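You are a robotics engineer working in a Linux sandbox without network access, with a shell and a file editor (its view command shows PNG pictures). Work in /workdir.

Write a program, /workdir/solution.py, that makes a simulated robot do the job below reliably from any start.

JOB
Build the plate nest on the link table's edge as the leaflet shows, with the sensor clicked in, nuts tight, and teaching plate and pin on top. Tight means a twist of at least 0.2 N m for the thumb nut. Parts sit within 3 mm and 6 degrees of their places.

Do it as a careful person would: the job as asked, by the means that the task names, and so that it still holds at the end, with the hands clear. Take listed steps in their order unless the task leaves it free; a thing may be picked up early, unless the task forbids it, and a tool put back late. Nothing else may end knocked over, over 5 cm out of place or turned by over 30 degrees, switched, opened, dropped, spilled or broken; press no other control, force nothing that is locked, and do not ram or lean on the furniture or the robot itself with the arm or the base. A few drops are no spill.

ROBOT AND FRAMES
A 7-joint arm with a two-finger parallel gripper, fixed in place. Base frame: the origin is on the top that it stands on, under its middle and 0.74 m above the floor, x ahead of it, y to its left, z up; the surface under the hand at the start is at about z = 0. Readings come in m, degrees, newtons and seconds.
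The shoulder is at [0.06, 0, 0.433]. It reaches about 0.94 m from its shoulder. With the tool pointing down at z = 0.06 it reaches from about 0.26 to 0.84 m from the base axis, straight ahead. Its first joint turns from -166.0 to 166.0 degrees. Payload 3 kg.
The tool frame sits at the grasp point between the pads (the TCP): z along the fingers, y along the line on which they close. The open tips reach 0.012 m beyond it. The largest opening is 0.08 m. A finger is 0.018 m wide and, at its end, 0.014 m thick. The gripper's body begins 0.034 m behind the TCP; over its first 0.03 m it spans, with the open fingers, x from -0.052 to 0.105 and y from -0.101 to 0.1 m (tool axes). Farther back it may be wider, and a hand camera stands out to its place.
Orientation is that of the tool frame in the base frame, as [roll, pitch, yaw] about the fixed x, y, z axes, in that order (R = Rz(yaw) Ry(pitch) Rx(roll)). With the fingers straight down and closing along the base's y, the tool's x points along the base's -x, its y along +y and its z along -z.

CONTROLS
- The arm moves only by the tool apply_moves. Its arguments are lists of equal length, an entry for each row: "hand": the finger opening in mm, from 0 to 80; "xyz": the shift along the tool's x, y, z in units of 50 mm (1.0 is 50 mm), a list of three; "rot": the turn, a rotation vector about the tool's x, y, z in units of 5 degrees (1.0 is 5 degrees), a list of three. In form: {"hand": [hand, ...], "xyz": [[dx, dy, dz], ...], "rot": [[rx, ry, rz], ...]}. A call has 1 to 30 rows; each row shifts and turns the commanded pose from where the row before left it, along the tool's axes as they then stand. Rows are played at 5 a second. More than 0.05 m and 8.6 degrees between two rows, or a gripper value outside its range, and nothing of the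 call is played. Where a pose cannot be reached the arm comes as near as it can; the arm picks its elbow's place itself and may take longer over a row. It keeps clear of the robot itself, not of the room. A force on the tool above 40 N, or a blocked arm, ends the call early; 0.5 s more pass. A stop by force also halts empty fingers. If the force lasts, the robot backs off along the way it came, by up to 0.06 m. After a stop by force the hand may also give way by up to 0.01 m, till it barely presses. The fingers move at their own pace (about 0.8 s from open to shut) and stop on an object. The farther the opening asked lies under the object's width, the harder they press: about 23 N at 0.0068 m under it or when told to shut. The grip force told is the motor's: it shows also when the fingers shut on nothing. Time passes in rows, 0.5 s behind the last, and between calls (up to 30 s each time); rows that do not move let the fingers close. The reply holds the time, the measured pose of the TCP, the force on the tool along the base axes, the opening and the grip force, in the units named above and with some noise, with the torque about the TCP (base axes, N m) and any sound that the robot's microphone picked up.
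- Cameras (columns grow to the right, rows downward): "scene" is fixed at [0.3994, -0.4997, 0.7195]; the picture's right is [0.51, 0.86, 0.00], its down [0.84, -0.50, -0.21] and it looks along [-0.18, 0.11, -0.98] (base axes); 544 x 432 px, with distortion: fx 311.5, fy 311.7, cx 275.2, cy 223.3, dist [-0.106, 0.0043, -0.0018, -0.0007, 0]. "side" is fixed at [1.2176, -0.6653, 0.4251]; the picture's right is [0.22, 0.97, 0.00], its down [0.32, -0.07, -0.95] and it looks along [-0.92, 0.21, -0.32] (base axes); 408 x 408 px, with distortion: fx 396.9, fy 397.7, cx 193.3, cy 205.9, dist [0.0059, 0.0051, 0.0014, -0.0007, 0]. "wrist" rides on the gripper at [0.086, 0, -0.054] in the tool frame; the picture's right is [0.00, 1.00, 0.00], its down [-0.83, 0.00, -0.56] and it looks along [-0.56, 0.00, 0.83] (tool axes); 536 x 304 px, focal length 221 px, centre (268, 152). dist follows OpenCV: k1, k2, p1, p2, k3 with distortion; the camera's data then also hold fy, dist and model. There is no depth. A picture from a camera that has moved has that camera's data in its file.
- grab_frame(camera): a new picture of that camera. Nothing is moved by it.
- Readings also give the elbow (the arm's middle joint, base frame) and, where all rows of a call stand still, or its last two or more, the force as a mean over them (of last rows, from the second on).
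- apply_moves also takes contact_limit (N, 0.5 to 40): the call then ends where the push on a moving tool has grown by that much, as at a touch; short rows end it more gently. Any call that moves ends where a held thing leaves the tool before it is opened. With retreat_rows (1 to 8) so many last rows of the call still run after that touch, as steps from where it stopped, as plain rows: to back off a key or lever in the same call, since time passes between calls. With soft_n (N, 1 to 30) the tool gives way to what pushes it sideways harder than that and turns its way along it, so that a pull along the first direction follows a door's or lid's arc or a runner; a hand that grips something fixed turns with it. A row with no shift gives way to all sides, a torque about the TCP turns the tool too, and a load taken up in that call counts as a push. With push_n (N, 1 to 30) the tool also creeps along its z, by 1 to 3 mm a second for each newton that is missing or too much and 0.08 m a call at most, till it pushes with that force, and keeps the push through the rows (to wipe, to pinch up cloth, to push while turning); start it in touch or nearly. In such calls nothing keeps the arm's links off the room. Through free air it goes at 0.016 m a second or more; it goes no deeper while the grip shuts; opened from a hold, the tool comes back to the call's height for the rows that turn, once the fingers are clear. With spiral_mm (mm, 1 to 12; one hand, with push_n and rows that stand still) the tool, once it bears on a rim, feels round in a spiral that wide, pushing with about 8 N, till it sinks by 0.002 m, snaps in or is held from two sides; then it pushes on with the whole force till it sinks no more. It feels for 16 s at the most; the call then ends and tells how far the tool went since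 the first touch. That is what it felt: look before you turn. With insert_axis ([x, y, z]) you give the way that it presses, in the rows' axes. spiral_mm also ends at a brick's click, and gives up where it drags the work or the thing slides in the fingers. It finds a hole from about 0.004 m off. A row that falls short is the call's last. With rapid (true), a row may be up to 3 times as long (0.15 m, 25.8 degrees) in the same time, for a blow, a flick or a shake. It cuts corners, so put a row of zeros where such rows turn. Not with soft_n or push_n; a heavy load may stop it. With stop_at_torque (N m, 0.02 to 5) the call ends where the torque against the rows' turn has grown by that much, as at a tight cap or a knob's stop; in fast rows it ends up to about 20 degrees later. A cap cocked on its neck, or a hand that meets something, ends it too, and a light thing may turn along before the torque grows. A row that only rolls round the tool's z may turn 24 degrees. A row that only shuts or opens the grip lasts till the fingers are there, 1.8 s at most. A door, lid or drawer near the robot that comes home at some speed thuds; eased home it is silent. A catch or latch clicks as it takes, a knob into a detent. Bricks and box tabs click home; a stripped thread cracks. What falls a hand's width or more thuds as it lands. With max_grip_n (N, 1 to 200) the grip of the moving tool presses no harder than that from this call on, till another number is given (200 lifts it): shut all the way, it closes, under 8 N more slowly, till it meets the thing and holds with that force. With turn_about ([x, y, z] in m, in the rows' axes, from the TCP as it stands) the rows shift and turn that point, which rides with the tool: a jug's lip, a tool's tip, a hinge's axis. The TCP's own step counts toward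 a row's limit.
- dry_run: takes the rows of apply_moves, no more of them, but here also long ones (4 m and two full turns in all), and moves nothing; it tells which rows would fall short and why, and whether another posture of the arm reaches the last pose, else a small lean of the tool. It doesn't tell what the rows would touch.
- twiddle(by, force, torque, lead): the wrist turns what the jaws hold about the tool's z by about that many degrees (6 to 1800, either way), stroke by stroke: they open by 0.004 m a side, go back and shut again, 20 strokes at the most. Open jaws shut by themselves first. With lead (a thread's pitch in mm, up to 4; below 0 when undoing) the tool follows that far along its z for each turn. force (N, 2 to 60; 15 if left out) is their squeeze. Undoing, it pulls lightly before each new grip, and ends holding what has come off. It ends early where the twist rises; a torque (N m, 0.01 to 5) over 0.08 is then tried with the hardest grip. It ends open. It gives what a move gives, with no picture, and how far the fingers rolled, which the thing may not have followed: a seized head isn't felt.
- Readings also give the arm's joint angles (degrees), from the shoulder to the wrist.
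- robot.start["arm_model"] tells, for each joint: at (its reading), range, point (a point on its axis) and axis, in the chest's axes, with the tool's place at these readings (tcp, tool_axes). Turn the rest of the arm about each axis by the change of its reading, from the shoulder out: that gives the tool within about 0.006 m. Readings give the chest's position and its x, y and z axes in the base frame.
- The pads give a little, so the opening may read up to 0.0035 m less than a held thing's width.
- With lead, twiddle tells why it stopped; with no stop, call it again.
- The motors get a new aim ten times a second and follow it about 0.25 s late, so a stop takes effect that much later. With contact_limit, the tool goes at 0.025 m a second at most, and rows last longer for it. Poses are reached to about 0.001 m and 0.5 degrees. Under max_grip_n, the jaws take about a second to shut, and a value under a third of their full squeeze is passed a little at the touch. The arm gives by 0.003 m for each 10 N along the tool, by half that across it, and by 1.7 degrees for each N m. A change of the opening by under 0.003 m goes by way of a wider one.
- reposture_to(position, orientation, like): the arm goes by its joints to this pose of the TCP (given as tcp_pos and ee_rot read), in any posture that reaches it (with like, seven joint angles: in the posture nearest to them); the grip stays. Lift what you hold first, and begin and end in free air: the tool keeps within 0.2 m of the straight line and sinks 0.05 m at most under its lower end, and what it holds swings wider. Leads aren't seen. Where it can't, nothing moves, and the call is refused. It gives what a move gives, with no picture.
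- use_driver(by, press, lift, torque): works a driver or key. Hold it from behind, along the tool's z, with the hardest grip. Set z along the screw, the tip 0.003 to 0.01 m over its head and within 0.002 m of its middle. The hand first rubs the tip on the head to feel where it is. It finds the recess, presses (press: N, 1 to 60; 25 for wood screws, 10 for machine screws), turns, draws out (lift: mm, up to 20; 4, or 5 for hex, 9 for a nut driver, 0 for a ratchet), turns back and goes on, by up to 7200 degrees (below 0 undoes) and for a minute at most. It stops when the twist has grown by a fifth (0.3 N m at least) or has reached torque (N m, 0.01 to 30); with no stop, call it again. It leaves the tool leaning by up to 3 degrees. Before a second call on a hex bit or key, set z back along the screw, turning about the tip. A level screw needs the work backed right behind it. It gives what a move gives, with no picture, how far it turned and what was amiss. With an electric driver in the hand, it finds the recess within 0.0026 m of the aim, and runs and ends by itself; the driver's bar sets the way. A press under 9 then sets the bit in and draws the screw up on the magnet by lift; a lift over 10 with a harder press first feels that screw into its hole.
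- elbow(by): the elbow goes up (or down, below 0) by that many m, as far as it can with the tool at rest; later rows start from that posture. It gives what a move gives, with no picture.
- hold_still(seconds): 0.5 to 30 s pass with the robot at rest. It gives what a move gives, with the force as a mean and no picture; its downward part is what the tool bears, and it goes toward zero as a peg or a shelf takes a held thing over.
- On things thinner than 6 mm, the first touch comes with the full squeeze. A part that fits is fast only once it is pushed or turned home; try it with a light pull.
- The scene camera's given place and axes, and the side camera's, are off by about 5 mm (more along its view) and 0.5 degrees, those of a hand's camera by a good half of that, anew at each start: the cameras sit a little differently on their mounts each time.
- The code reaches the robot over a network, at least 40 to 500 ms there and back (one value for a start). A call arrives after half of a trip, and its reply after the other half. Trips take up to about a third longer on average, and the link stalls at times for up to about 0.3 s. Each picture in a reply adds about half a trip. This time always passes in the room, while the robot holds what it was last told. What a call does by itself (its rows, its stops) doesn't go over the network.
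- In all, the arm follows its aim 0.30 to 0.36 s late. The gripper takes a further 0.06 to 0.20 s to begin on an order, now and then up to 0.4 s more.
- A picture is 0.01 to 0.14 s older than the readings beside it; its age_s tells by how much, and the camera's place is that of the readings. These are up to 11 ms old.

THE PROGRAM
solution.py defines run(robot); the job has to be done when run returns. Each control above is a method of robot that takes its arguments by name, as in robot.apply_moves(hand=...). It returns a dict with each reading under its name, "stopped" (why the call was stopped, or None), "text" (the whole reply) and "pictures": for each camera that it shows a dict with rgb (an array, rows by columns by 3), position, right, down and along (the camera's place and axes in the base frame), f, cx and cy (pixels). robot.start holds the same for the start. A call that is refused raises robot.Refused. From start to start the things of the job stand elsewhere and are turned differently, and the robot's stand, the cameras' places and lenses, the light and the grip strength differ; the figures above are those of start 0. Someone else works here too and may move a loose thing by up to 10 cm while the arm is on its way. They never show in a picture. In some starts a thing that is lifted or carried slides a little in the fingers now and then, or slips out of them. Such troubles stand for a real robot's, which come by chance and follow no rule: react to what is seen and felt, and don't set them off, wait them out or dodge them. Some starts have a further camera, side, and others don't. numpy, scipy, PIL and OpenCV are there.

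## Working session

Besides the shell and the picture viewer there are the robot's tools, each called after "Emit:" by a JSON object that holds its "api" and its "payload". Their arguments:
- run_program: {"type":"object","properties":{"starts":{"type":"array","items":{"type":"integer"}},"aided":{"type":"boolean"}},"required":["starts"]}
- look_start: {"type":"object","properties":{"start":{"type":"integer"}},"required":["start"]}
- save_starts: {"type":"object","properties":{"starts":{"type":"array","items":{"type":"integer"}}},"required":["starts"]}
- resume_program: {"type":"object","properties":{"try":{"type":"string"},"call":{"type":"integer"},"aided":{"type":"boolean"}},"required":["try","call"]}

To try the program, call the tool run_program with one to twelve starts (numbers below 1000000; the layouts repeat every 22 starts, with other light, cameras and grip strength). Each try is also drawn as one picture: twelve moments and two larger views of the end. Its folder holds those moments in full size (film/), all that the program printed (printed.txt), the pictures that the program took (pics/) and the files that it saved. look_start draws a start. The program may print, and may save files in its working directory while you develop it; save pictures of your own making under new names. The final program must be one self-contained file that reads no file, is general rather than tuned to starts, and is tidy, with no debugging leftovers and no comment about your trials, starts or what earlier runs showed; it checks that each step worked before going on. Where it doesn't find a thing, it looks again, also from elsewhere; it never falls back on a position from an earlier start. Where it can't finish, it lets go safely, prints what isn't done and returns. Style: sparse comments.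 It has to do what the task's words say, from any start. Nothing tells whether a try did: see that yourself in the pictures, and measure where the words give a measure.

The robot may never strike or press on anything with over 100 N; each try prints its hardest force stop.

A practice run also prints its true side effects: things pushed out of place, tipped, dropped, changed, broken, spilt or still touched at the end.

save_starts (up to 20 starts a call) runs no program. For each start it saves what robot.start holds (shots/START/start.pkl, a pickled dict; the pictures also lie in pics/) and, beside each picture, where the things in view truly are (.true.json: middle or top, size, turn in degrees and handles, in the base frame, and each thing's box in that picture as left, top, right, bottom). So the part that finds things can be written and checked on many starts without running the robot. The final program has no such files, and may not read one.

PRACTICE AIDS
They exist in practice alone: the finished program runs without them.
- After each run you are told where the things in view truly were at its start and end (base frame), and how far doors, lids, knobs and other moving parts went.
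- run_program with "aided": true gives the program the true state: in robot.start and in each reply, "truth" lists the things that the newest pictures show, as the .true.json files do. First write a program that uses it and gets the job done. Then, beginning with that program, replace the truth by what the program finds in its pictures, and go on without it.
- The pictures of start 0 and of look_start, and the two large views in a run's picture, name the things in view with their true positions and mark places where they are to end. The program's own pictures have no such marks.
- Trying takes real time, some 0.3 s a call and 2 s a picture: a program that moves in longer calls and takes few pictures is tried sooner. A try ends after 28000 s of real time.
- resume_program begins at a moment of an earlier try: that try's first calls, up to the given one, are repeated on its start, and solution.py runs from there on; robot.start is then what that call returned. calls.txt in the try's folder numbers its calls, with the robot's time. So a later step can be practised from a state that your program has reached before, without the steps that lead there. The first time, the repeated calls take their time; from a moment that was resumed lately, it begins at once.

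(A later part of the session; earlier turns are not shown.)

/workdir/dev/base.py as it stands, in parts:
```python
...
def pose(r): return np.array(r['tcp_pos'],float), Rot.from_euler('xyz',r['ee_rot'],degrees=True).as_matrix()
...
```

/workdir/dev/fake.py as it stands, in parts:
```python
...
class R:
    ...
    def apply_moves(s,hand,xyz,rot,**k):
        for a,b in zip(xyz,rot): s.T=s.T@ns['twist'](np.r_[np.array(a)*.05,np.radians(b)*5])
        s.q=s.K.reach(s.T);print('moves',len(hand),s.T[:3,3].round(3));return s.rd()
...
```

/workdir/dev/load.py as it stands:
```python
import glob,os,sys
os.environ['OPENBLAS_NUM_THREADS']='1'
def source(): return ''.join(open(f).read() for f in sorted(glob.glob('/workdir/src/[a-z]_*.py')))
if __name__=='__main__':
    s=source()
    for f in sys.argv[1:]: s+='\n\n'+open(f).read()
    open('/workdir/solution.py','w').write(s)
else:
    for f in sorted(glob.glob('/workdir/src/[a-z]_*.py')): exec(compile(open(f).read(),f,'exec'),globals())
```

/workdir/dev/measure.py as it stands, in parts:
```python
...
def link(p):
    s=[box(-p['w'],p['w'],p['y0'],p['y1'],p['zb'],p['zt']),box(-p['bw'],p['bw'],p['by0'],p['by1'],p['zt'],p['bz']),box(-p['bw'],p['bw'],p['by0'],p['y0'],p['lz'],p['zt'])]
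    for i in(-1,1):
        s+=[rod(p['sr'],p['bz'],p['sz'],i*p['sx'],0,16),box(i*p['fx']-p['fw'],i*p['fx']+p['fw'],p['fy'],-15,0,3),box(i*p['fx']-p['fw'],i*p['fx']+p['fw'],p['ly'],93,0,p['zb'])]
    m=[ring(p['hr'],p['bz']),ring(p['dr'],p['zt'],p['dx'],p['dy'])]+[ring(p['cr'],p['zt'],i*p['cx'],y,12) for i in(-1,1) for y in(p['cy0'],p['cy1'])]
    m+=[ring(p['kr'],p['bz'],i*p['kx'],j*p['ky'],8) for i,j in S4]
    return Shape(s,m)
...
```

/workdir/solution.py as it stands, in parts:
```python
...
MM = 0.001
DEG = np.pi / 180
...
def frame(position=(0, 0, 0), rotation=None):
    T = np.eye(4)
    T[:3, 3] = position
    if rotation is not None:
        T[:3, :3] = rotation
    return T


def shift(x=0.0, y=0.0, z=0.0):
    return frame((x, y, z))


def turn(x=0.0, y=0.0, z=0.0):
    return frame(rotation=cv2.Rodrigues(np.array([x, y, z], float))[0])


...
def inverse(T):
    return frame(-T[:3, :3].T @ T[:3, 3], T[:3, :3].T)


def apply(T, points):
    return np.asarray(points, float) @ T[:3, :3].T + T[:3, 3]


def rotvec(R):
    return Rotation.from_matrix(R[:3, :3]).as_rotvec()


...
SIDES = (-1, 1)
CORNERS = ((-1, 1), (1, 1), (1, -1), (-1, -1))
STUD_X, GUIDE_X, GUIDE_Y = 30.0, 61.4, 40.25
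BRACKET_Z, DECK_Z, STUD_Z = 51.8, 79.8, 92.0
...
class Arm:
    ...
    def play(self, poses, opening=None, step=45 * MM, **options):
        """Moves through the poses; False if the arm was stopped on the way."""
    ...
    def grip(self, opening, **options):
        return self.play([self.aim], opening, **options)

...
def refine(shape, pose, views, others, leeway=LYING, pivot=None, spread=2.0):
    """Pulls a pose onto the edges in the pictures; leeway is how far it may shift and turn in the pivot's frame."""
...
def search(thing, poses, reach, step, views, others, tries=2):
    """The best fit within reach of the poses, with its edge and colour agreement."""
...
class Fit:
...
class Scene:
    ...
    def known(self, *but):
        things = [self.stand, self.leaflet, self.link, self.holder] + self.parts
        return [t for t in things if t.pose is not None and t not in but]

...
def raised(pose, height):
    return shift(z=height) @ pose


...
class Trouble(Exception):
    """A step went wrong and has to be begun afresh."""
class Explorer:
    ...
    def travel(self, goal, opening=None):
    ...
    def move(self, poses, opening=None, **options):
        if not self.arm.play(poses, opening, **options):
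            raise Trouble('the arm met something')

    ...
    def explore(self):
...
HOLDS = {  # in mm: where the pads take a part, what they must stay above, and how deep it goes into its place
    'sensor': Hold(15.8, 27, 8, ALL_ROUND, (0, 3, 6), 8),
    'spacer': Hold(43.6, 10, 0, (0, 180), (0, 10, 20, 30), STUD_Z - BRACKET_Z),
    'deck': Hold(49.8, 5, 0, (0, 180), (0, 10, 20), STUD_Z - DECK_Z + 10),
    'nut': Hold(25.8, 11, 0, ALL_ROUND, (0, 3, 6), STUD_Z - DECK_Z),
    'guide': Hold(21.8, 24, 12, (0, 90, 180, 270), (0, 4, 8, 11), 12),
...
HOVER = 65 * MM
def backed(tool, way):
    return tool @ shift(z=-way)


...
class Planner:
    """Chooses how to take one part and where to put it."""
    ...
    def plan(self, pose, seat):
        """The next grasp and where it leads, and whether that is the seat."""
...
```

View /workdir/view/top.png

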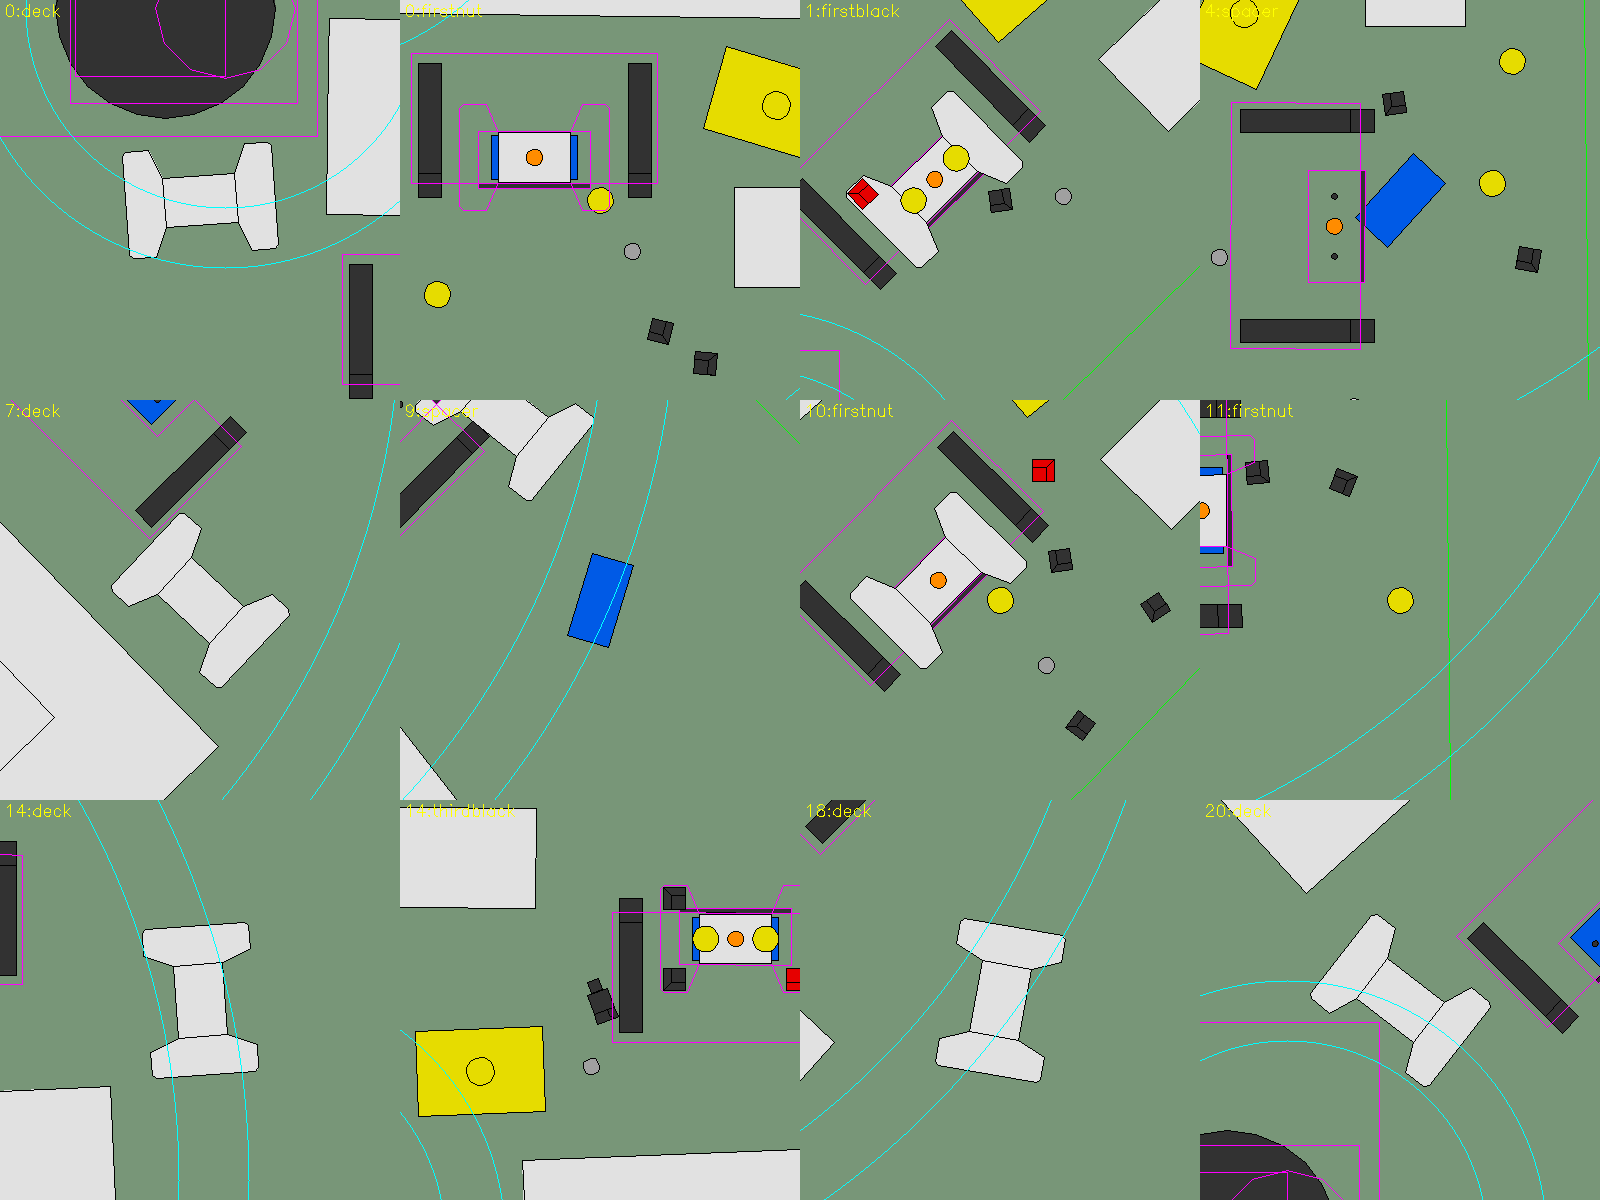

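```bash
cd /workdir; cat > src/i_build.py <<'EOF'


# ---------------------------------------------------------------- building

def spread_of(shifts, turns):
    return np.r_[np.array(shifts) * MM, np.array(turns) * DEG]


class Builder(Explorer):
    def __init__(self, robot):
        super().__init__(robot)
        self.named = {part.name: part for part in self.scene.parts}

    def seat(self, part):
        """The thing that a part goes onto, and the part's place in that thing's frame."""
        alike = [other for other in self.scene.parts if other.kind == part.kind]
        if part.kind == 'guide':
            i, j = CORNERS[alike.index(part)]
            return self.named['deck'], shift(i * GUIDE_X * MM, j * GUIDE_Y * MM, -2 * MM) @ turn(z=np.arctan2(j, i) - 45 * DEG)
        if part.kind == 'nut':
            return self.scene.link, shift(SIDES[alike.index(part)] * STUD_X * MM, 0, DECK_Z * MM)
        if part.kind == 'plate':
            return self.named['deck'], shift(z=30.4 * MM)
        if part.kind == 'pin':
            return self.named['plate'], shift(z=11.7 * MM)
        return self.scene.link, shift(z={'sensor': 43.8, 'spacer': BRACKET_Z, 'deck': DECK_Z - 10}[part.kind] * MM)

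    def goal(self, part):
        base, local = self.seat(part)
        return base.pose @ local

    def look(self):
        if self.held:
            self.held.pose = self.arm.pose @ self.held.grip
        return super().look()

    def adjust(self, thing, views, shifts, turns, spread=2.0, pivot=None):
        turns = turns[:2] + (turns[2] if thing.fold else 0.01,)
        before = thing.pose
        thing.pose = refine(thing.shape, thing.pose, views, self.scene.known(thing), spread_of(shifts, turns), pivot, spread)
        fit = Fit(thing, thing.pose, views, self.scene.known(thing))
        note('  adjust', thing, fit, ((thing.pose - before)[:3, 3] / MM).round(2), (rotvec(thing.pose @ inverse(before)) / DEG).round(2))
        return fit

    def take(self, part, grasp):
        arm = self.arm
        self.travel(backed(grasp.tool, HOVER), grasp.opening)
        self.views = []
        fit = search(part, [part.pose], 8 * MM, 2 * MM, [self.look()], self.scene.known(part))
        note('hover', part, fit, (fit.pose - part.pose)[:3, 3].round(4))
        if not fit.likely:
            raise Trouble(f'the {part} is not where it was')
        part.pose = fit.pose
        tool = part.pose @ inverse(grasp.grip)
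        self.move([backed(tool, 0.04), tool, tool], contact_limit=6)
        self.look()
        self.adjust(part, self.views, (2, 2, 1), (0.01, 0.01, 3))
        arm.grip(0)
        arm.play([arm.aim] * 2)
        note('gap', arm.gap, grasp.width, arm.reading['finger_force'], (apply(inverse(arm.pose), part.centre) / MM).round(1))
        if abs(arm.gap - grasp.width + 1) > 4:
            raise Trouble(f'the {part} was missed')
        part.grip = inverse(arm.pose) @ part.pose
        part.grip[1, 3] = grasp.grip[1, 3]
        self.held = part
        out = shift(*grasp.exit) @ raised(arm.aim, 2 * MM)
        self.move([raised(arm.aim, 2 * MM), out, raised(out, 0.05), raised(out, 0.05)], step=0.02)

    def align(self, part, base, local):
        view = self.look()
        self.adjust(base, [view], (2, 2, 2), (0.3, 0.3, 1))
        self.adjust(part, [view], (1.5, 1.5, 0.4), (1, 1, 2), pivot=shift(*self.arm.pose[:3, 3]))
        part.grip = inverse(self.arm.pose) @ part.pose
        return base.pose @ local @ inverse(part.grip)

    def report(self, what, tool):
        r = self.arm.reading
        note(what, 'off', ((self.arm.pose - tool)[:3, 3] / MM).round(2), 'F', r['ft_force'], 'gap', self.arm.gap,
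             '|', ' '.join(r['text'].split('\n')[:1])[:300], r.get('sound'))

    def insert(self, part, goal, width):
        arm, entry = self.arm, HOLDS[part.kind].entry * MM
        base = self.seat(part)[0]
        local = inverse(base.pose) @ goal
        self.travel(raised(goal @ inverse(part.grip), entry + 0.02))
        tool = self.align(part, base, local)
        self.move([raised(tool, entry + 4 * MM)] * 3)
        tool = self.align(part, base, local)
        self.move([raised(tool, entry + 2 * MM)] * 2)
        self.report('above', tool)
        arm.play([raised(tool, -3 * MM)], step=2.5 * MM, contact_limit=5)
        self.report('down', tool)
        if part.kind != 'nut':
            arm.take(self.robot.apply_moves(hand=[0] * 3, xyz=[[0, 0, 0]] * 3, rot=[[0, 0, 0]] * 3, push_n=20 if part.kind == 'sensor' else 10,
                                            spiral_mm=4, insert_axis=(-arm.pose[2, :3]).tolist()), rebase=True)
            self.report('spiral', tool)
        else:
            for _ in range(4):
                arm.take(self.robot.twiddle(by=1800, force=15, torque=0.25, lead=1.0), rebase=True)
                self.report('twiddle', tool)
                if arm.reading['stopped']:
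                    break
        part.pose, self.held = base.pose @ local, None
        arm.grip(width + 9)
        self.move([backed(raised(arm.aim, 3 * MM), 0.05)] * 3)
        self.adjust(part, [self.look()], (2, 2, 5), (1, 1, 3), 4)
        part.seated = True

    def build(self):
        self.explore()
        self.steps(self.scene.parts)

    def steps(self, parts):
        for part in parts:
            grasp, goal, seat, cost = Planner(self.scene, self.arm.model, part).plan(part.pose, self.goal(part))
            note('PLAN', part, grasp.family, seat, round(cost, 1))
            self.take(part, grasp)
            self.insert(part, goal, grasp.width)
            if part.kind == 'deck' and (inverse(self.scene.link.pose) @ part.pose)[0, 0] < 0:
                part.pose = part.pose @ turn(z=np.pi)
            checkpoint(self)


def run(robot):
    Builder(robot).build()
EOF
cat > dev/rec.py <<'EOF'
import pickle,time,traceback,glob,os
LOG=open('notes.txt','w');LOUD=False
T0=[time.time(),None]
def note(*a):
    r=T0[1]
    print(f'[{len(r.log)}]' if r else '',*a,flush=True,file=LOG)
    if LOUD: print(f'[{len(r.log)}]' if r else '',*a,flush=True)
def truth(thing):
    return ''
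def checkpoint(b):
    s=b.scene
    pickle.dump(dict(things={t.name:(t.pose,t.grip,t.seated) for t in [s.link,s.leaflet,s.holder]+s.parts},table=s.table,lens=b.lens.__dict__,
      held=b.held and b.held.name,opening=b.arm.opening),open(f'state{len(T0[1].log)}.pkl','wb'));note('checkpoint')
class Recorder:
    def __init__(s,robot): s.robot,s.start,s.Refused,s.log=robot,robot.start,robot.Refused,[]
    def __getattr__(s,name):
        def call(**kw):
            t=time.process_time()
            try: r=getattr(s.robot,name)(**kw)
            except s.Refused as e:
                s.log.append((name,kw,str(e),t));note('REFUSED',name,str(e)[:200]);raise
            s.log.append((name,kw,r,t))
            if r.get('stopped'): note('STOP',name,str(r['stopped'])[:140])
            return r
        return call
_run=run
def run(robot):
    r=Recorder(robot);T0[1]=r
    try: _run(r)
    except Exception: traceback.print_exc(file=__import__('sys').stdout)
    finally:
        pickle.dump(dict(start=r.start,log=r.log),open('log.pkl','wb'));print('cpu',round(time.process_time()),'real',round(time.time()-T0[0]),'calls',len(r.log))
EOF
python3 dev/load.py dev/rec.py; python3 -c "import ast;ast.parse(open('solution.py').read())"
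```

```text
(no output)
```

Emit:
{"api": "run_program", "payload": {"starts": [19]}}

```text
start 19: the program ran to its end; ended at 864 s after 233 calls; force stops 0; side effects: ho pin is still touched; picture: runs/013_start19/film.png
truly, at the start (base frame, m): height spacer middle [0.502, -0.606, 0.009], turned 55.0 degrees; nest deck middle [0.253, -0.627, 0.005], turned 27.0 degrees; corner guide middle [0.339, -0.212, 0.022], turned 170.0 degrees; corner guide middle [0.226, -0.21, 0.022], turned -107.0 degrees; corner guide middle [0.421, -0.591, 0.022], turned 156.0 degrees; corner guide middle [0.46, -0.339, 0.022], turned -75.0 degrees; teaching plate middle [0.266, -0.105, 0.015], turned 88.0 degrees; teaching pin middle [0.475, -0.27, 0.025], turned 19.0 degrees; plate sensor middle [0.328, -0.263, 0.018], turned 93.0 degrees; thumb nut middle [0.465, -0.494, 0.009], turned -45.0 degrees; thumb nut middle [0.53, -0.186, 0.009], turned 178.0 degrees; leaflet middle [0.013, -0.457, 0.133], turned 94.0 degrees
truly, at the end (base frame, m): height spacer middle [0.35, -0.4, 0.061], turned -90.0 degrees; nest deck middle [0.35, -0.4, 0.075], turned 90.0 degrees; corner guide middle [0.39, -0.338, 0.089], turned 0.0 degrees; corner guide middle [0.309, -0.461, 0.089], turned -180.0 degrees; corner guide middle [0.39, -0.461, 0.089], turned -90.0 degrees; corner guide middle [0.309, -0.338, 0.089], turned 90.0 degrees; teaching plate middle [0.349, -0.399, 0.116], turned 90.0 degrees; teaching pin middle [0.475, -0.27, 0.077], turned 19.0 degrees; plate sensor middle [0.35, -0.4, 0.063], turned 108.0 degrees; thumb nut middle [0.35, -0.43, 0.088], turned 53.0 degrees; thumb nut middle [0.35, -0.37, 0.088], turned -32.0 degrees; parts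 holder middle [0.43, -0.1, 0.01], turned 90.0 degrees
Traceback (most recent call last):
  File "solution.py", line 1487, in run
    try: _run(r)
         ~~~~^^^
  File "solution.py", line 1456, in run
    Builder(robot).build()
    ~~~~~~~~~~~~~~~~~~~~^^
  File "solution.py", line 1442, in build
    self.steps(self.scene.parts)
    ~~~~~~~~~~^^^^^^^^^^^^^^^^^^
  File "solution.py", line 1449, in steps
    self.insert(part, goal, grasp.width)
    ~~~~~~~~~~~^^^^^^^^^^^^^^^^^^^^^^^^^
  File "solution.py", line 1416, in insert
    self.travel(raised(goal @ inverse(part.grip), entry + 0.02))
    ~~~~~~~~~~~^^^^^^^^^^^^^^^^^^^^^^^^^^^^^^^^^^^^^^^^^^^^^^^^^
  File "solution.py", line 1014, in travel
    raise Trouble('there is no free way for the arm')
<run_path>.Trouble: there is no free way for the arm
cpu 59 real 1423 calls 233
```

```bash
cd /workdir; sed -n '/PLAN/,$p' runs/013_start19/notes.txt | cut -c1-330 | head -120
```

```text
[20] PLAN sensor (0, 0, 3) True 1.9
[23] hover sensor e0.42 c0.94 px196 at [ 0.3279 -0.2642 -0.    ] [-0.0016 -0.0003  0.    ]
[25]   adjust sensor e0.39 c0.96 px424 at [ 0.3278 -0.2643 -0.0005] [-0.12 -0.14 -0.5 ] [ 0.  0. -0.]
[27] gap 15.1 15.8 33.9 [-3.2 -0.2 12. ]
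[32]   adjust link table e0.67 c0.82 px1178 at [ 0.35   -0.4    -0.0004] [ 0.23 -0.04 -0.39] [-0.31 -0.05  0.15]
[32]   adjust sensor e0.33 c0.97 px263 at [ 0.3492 -0.4     0.0716] [ 0.1  -0.11 -0.07] [-0.36 -0.05  0.  ]
[34]   adjust link table e0.65 c0.87 px1416 at [ 3.501e-01 -4.000e-01 -2.000e-04] [0.06 0.07 0.23] [-0.03 -0.01  0.01]
[34]   adjust sensor e0.32 c0.96 px255 at [ 0.3491 -0.3987  0.0556] [-0.02  0.5   0.02] [-0.01  0.13 -0.  ]
[35] above off [-0.76  0.21  9.6 ] F [-1.1, 0.1, -0.2] gap 15.1 | time: 84.2 None
[36] STOP apply_moves stopped in row 6: the force on the tool changed by as much as was asked; the commanded pose now lies on the row's line, as far along as the 
[36] down off [ 0.44 -0.79  1.1 ] F [2.3, -2.5, -1.4] gap 15.1 | time: 86.1 None
[37] STOP apply_moves stopped in row 3: it sank and bears again, or is held from two sides; the commanded pose is now the measured one
[37] spiral off [ 0.44 -0.79  1.  ] F [-0.6, -0.7, 2.3] gap 15.1 | time: 93.4 None
[40]   adjust sensor e0.38 c0.92 px147 at [ 0.3505 -0.3997  0.0432] [ 0.46  0.01 -0.41] [0.05 0.   0.  ]
[40] checkpoint
[40] PLAN spacer (180, 0, 0) True 1.0
[43] hover spacer e0.72 c0.98 px595 at [ 0.5014 -0.6059 -0.    ] [ 0.      0.0004 -0.    ]
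[45]   adjust spacer e0.66 c0.95 px1391 at [ 5.016e-01 -6.056e-01 -4.000e-04] [ 0.17  0.28 -0.39] [ 0.   -0.    0.05]
[47] gap 43.8 43.6 32.6 [-0.5 -0.5  4.9]
[51]   adjust link table e0.70 c0.84 px828 at [ 0.3499 -0.4002 -0.0007] [-0.17 -0.24 -0.58] [ 0.09  0.19 -0.01]
[51]   adjust spacer e0.53 c0.98 px798 at [ 0.3499 -0.3995  0.1116] [0.04 0.2  0.11] [0.19 0.38 0.  ]
[53]   adjust link table e0.72 c0.91 px832 at [ 0.3499 -0.4002 -0.001 ] [ 0.01  0.02 -0.23] [-0.04  0.05  0.06]
[53]   adjust spacer e0.58 c0.98 px796 at [ 0.3504 -0.4     0.0951] [0.03 0.05 0.05] [-0.02  0.13  0.07]
[54] above off [ 0.25 -0.32 41.73] F [-0.1, 0.3, -1.5] gap 43.8 | time: 123.2 None
[55] STOP apply_moves stopped in row 8: the force on the tool changed by as much as was asked; the commanded pose now lies on the row's line, as far along as the 
[55] down off [ 0.15  0.08 28.53] F [-0.4, 0.5, -1.0] gap 43.8 | time: 125.5 None
[56] STOP apply_moves stopped in row 3: it sank and bears again, or is held from two sides; the commanded pose is now the measured one
[56] spiral off [-0.15  0.58  0.63] F [1.8, 1.1, -1.1] gap 43.8 | time: 133.8 None
[59]   adjust spacer e0.56 c0.95 px565 at [ 0.3495 -0.3998  0.052 ] [-0.62  0.17  1.19] [-0.14 -0.05 -0.32]
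[59] checkpoint
[59] PLAN deck (0, 0, 0) True 0.8
[62] hover deck e0.69 c0.76 px1587 at [ 0.2533 -0.6274 -0.    ] [ 0.0005 -0.     -0.    ]
[64]   adjust deck e0.66 c0.69 px3875 at [ 2.534e-01 -6.273e-01 -4.000e-04] [ 0.12  0.04 -0.43] [-0.    0.    0.02]
[66] gap 50.099999999999994 49.8 32.8 [0.  0.5 9. ]
[70]   adjust link table e0.79 c0.85 px196 at [ 0.3496 -0.4004 -0.0011] [-0.33 -0.24 -0.13] [-0.02 -0.    0.  ]
[70]   adjust deck e0.67 c0.54 px2197 at [ 0.3506 -0.3989  0.1111] [0.09 0.26 0.09] [-0.19 -0.04 -0.01]
[72]   adjust link table e0.84 c0.86 px226 at [ 0.3499 -0.4008 -0.001 ] [ 0.34 -0.4   0.08] [-0.04 -0.01  0.08]
[72]   adjust deck e0.69 c0.53 px2198 at [ 0.3496 -0.4     0.0946] [-0.02  0.01  0.03] [ 0.    0.02 -0.02]
[73] above off [-0.34 -0.51 23.7 ] F [-0.8, -0.1, -2.4] gap 50.099999999999994 | time: 159.2 None
[74] STOP apply_moves stopped in row 3: the force on the tool changed by as much as was asked; the commanded pose now lies on the row's line, as far along as the 
[74] down off [ 0.66 -0.11 23.3 ] F [-0.2, 0.3, -2.5] gap 50.099999999999994 | time: 160.6 None
[75] STOP apply_moves stopped in row 3: it sank and bears again, or is held from two sides; the commanded pose is now the measured one
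[75] spiral off [-0.44  0.99  0.8 ] F [2.1, -0.9, -2.2] gap 50.099999999999994 | time: 169.0 None
[78]   adjust deck e0.72 c0.76 px1605 at [ 0.3497 -0.3994  0.0701] [-0.43  1.06  1.27] [ 0.1  -0.21 -0.24]
[78] checkpoint
[78] PLAN first nut (0, 0, 0) True 0.8
[82] hover first nut e0.42 c0.95 px212 at [ 0.4641 -0.494  -0.    ] [-0.0002  0.0003  0.    ]
[84]   adjust first nut e0.33 c0.98 px540 at [ 4.639e-01 -4.941e-01  3.000e-04] [-0.16 -0.09  0.3 ] [-0. -0. -0.]
[86] gap 26.1 25.8 32.6 [-0.4 -0.2  5.5]
[90]   adjust link table e0.35 c0.91 px1250 at [ 3.501e-01 -4.006e-01 -4.000e-04] [0.16 0.25 0.59] [ 0.1  -0.11  0.08]
[90]   adjust first nut e0.44 c0.94 px332 at [ 0.3485 -0.4302  0.1109] [-1.02  0.5  -0.21] [-0.47 -0.51 -0.  ]
[92]   adjust link table e0.36 c0.91 px1312 at [ 3.506e-01 -4.004e-01  3.000e-04] [0.5  0.19 0.69] [ 0.25 -0.25 -0.06]
[92]   adjust first nut e0.51 c0.95 px331 at [ 0.3497 -0.43    0.0955] [-0.35  0.15 -0.21] [-0.18 -0.15 -0.  ]
[93] above off [-0.41  0.37 14.34] F [0.0, -0.2, -0.1] gap 26.1 | time: 199.1 None
[94] STOP apply_moves stopped in row 5: the force on the tool changed by as much as was asked; the commanded pose now lies on the row's line, as far along as the 
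[94] down off [-0.81  0.57  5.94] F [0.1, -0.6, 0.6] gap 26.1 | time: 200.9 None
[95] twiddle off [-2.21  1.57  3.84] F [0.4, 1.0, 0.1] gap 41.0 | time: 269.9 None
[96] twiddle off [-1.81  1.37  1.94] F [-0.4, -0.3, 0.4] gap 41.0 | time: 335.6 None
[97] twiddle off [-2.11  1.87  4.84] F [0.3, 1.1, 0.6] gap 40.9 | time: 416.3 None
[98] STOP twiddle the twist at the wrist rose to the torque asked for
[98] twiddle off [-2.01  1.67  4.54] F [0.4, -0.9, 0.5] gap 40.9 | time: 445.6 None
[101]   adjust first nut e0.52 c0.95 px216 at [ 0.3512 -0.4314  0.0772] [ 0.83 -0.94 -2.81] [0.3  0.22 0.  ]
[101] checkpoint
[101] PLAN second nut (0, 0, 0) True 0.5
[104] hover second nut e0.45 c0.97 px212 at [ 0.5309 -0.1858 -0.    ] [-0.0005  0.0006 -0.    ]
[106]   adjust second nut e0.41 c0.99 px537 at [ 5.305e-01 -1.856e-01  1.000e-04] [-0.43  0.12  0.05] [-0. -0.  0.]
[108] gap 26.3 25.8 33.2 [-0.4 -0.1  5.4]
[112]   adjust link table e0.56 c0.90 px851 at [ 3.500e-01 -3.996e-01 -1.000e-04] [-0.63  0.81 -0.42] [-0.   -0.06  0.11]
[112]   adjust second nut e0.35 c0.98 px333 at [ 0.351  -0.3706  0.1121] [ 0.85  0.04 -0.21] [0.16 0.27 0.  ]
[114]   adjust link table e0.60 c0.94 px734 at [ 0.35   -0.3994 -0.    ] [-0.01  0.2   0.09] [-0.03 -0.07  0.07]
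[114]   adjust second nut e0.41 c0.98 px330 at [ 0.3493 -0.3694  0.0955] [ 0.06  0.04 -0.43] [0.3  0.88 0.  ]
[115] above off [ 0.32 -0.29 14.69] F [-0.2, 0.3, -0.9] gap 26.3 | time: 475.8 None
[116] STOP apply_moves stopped in row 5: the force on the tool changed by as much as was asked; the commanded pose now lies on the row's line, as far along as the 
[116] down off [ 1.42 -0.39  5.79] F [3.2, 0.5, 0.0] gap 26.3 | time: 477.6 None
[117] twiddle off [ 2.22 -0.59  2.59] F [0.1, -0.5, 0.3] gap 42.0 | time: 545.6 None
[118] twiddle off [ 3.52 -0.39  0.19] F [-0.2, -0.4, -0.3] gap 41.0 | time: 611.7 None
[119] STOP twiddle the twist at the wrist rose to the torque asked for
[119] twiddle off [ 2.22 -0.49 -1.21] F [1.3, 0.9, 0.6] gap 41.300000000000004 | time: 649.7 None
[122]   adjust second nut e0.38 c0.94 px227 at [ 0.3502 -0.3698  0.0789] [ 0.78 -0.38 -0.82] [-0.05  0.05 -0.  ]
[122] checkpoint
[122] PLAN red guide (0, 0, 0) True 0.8
[127] hover red guide e0.58 c0.97 px357 at [ 0.2255 -0.2098 -0.    ] [-0.0014 -0.0004 -0.    ]
[129]   adjust red guide e0.55 c0.97 px837 at [ 0.2258 -0.2095 -0.0003] [ 0.36  0.35 -0.34] [ 0.    0.   -0.93]
[131] gap 21.3 21.8 33.1 [ 0.  -0.1  6.2]
[136]   adjust deck e0.70 c0.32 px1220 at [ 0.3497 -0.3998  0.0699] [-0.   -0.35 -0.2 ] [ 0.08 -0.35 -0.09]
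[136]   adjust red guide e0.49 c0.96 px481 at [ 0.309  -0.4604  0.0997] [-0.34 -0.03 -0.  ] [-0.03  0.53  0.67]
[138]   adjust deck e0.66 c0.39 px1262 at [ 0.3494 -0.3997  0.07  ] [-0.32  0.05  0.15] [-0.07  0.03  0.02]
[138]   adjust red guide e0.50 c0.96 px482 at [ 0.3087 -0.4606  0.0843] [-0.4  -0.06  0.02] [-0.2   0.46  0.59]
[139] above off [ 0.15  0.44 14.22] F [-1.3, -0.1, 0.2] gap 21.3 | time: 681.4 None
[140] STOP apply_moves stopped in row 7: the force on the tool changed by as much as was asked; the commanded pose now lies on the row's line, as far along as the 
[140] down off [ 0.25 -0.16  0.02] F [0.5, 0.3, 1.0] gap 21.3 | time: 683.9 None
[141] STOP apply_moves stopped in row 3: it sank and bears again, or is held from two sides; the commanded pose is now the measured one
[141] spiral off [0.05 0.14 0.12] F [1.1, -1.3, 0.6] gap 21.3 | time: 690.7 None
[144]   adjust red guide e0.46 c0.97 px287 at [ 0.3096 -0.4611  0.0674] [ 0.8  -0.16 -0.55] [0.02 0.69 0.5 ]
[144] checkpoint
[144] PLAN first black guide (270, 10, 0) True 2.1
[147] hover first black guide e0.54 c0.98 px380 at [ 0.4607 -0.3386  0.    ] [ 0.0002  0.0005 -0.    ]
[149]   adjust first black guide e0.49 c0.99 px1069 at [ 4.607e-01 -3.385e-01 -1.000e-04] [ 0.01  0.1  -0.12] [ 0.   -0.    0.16]
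[151] gap 21.7 21.8 33.1 [-0.4  0.2  6.2]
[156]   adjust deck e0.74 c0.85 px1452 at [ 0.3493 -0.3997  0.0699] [-0.1   0.01 -0.14] [0.22 0.57 0.07]
[156]   adjust first black guide e0.33 c0.98 px657 at [ 0.3096 -0.3382  0.0997] [-0.23 -0.2  -0.05] [-0.2   0.32  0.24]
[158]   adjust deck e0.72 c0.73 px1367 at [ 0.3493 -0.3997  0.0699] [ 0.07 -0.    0.01] [ 0.18  0.2  -0.04]
[158]   adjust first black guide e0.29 c0.98 px661 at [ 0.3093 -0.3385  0.0848] [-0.04 -0.11  0.14] [-0.15 -0.04  0.09]
[159] above off [-0.28 -0.35 14.03] F [-0.4, -0.2, -0.5] gap 21.499999999999996 | time: 719.2 None
[160] STOP apply_moves stopped in row 4: the force on the tool changed by as much as was asked; the commanded pose now lies on the row's line, as far along as the 
[160] down off [-0.28  0.15  9.03] F [-0.7, -0.2, -1.5] gap 21.499999999999996 | time: 720.8 None
[161] STOP apply_moves stopped in row 3: it sank and bears again, or is held from two sides; the commanded pose is now the measured one
[161] spiral off [-0.28 -0.85 -0.47] F [-0.6, 1.8, 0.3] gap 21.499999999999996 | time: 728.0 None
[164]   adjust first black guide e0.47 c0.97 px373 at [ 0.3087 -0.3382  0.0672] [-0.62 -0.1  -1.16] [0.13 0.11 0.67]
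[164] checkpoint
[164] PLAN second black guide (270, 0, 0) True 0.7
[168] hover second black guide e0.53 c0.98 px406 at [ 0.3395 -0.2121  0.    ] [ 0.0001  0.0001 -0.    ]
[170]   adjust second black guide e0.51 c0.99 px1083 at [ 3.394e-01 -2.124e-01 -3.000e-04] [-0.14 -0.29 -0.31] [-0.  -0.   0.4]
[172] gap 21.4 21.8 32.8 [-0.3 -0.3  6.1]
[176]   adjust deck e0.70 c0.67 px997 at [ 0.3494 -0.3995  0.0698] [ 0.01  0.25 -0.11] [ 0.06 -0.05  0.2 ]
[176]   adjust second black guide e0.49 c0.98 px652 at [ 0.3893 -0.3379  0.0995] [-0.09  0.41  0.13] [ 0.06  0.01 -0.48]
[178]   adjust deck e0.70 c0.68 px1016 at [ 0.3494 -0.3997  0.0696] [ 0.08 -0.26 -0.14] [ 0.05  0.01 -0.1 ]
[178]   adjust second black guide e0.46 c0.98 px653 at [ 0.3902 -0.3379  0.0841] [ 0.05 -0.15  0.06] [-0.02 -0.08 -0.09]
[179] above off [ 0.17  0.72 14.19] F [-0.5, -0.3, -0.5] gap 21.4 | time: 757.1 None
[180] STOP apply_moves stopped in row 7: the force on the tool changed by as much as was asked; the commanded pose now lies on the row's line, as far along as the 
```

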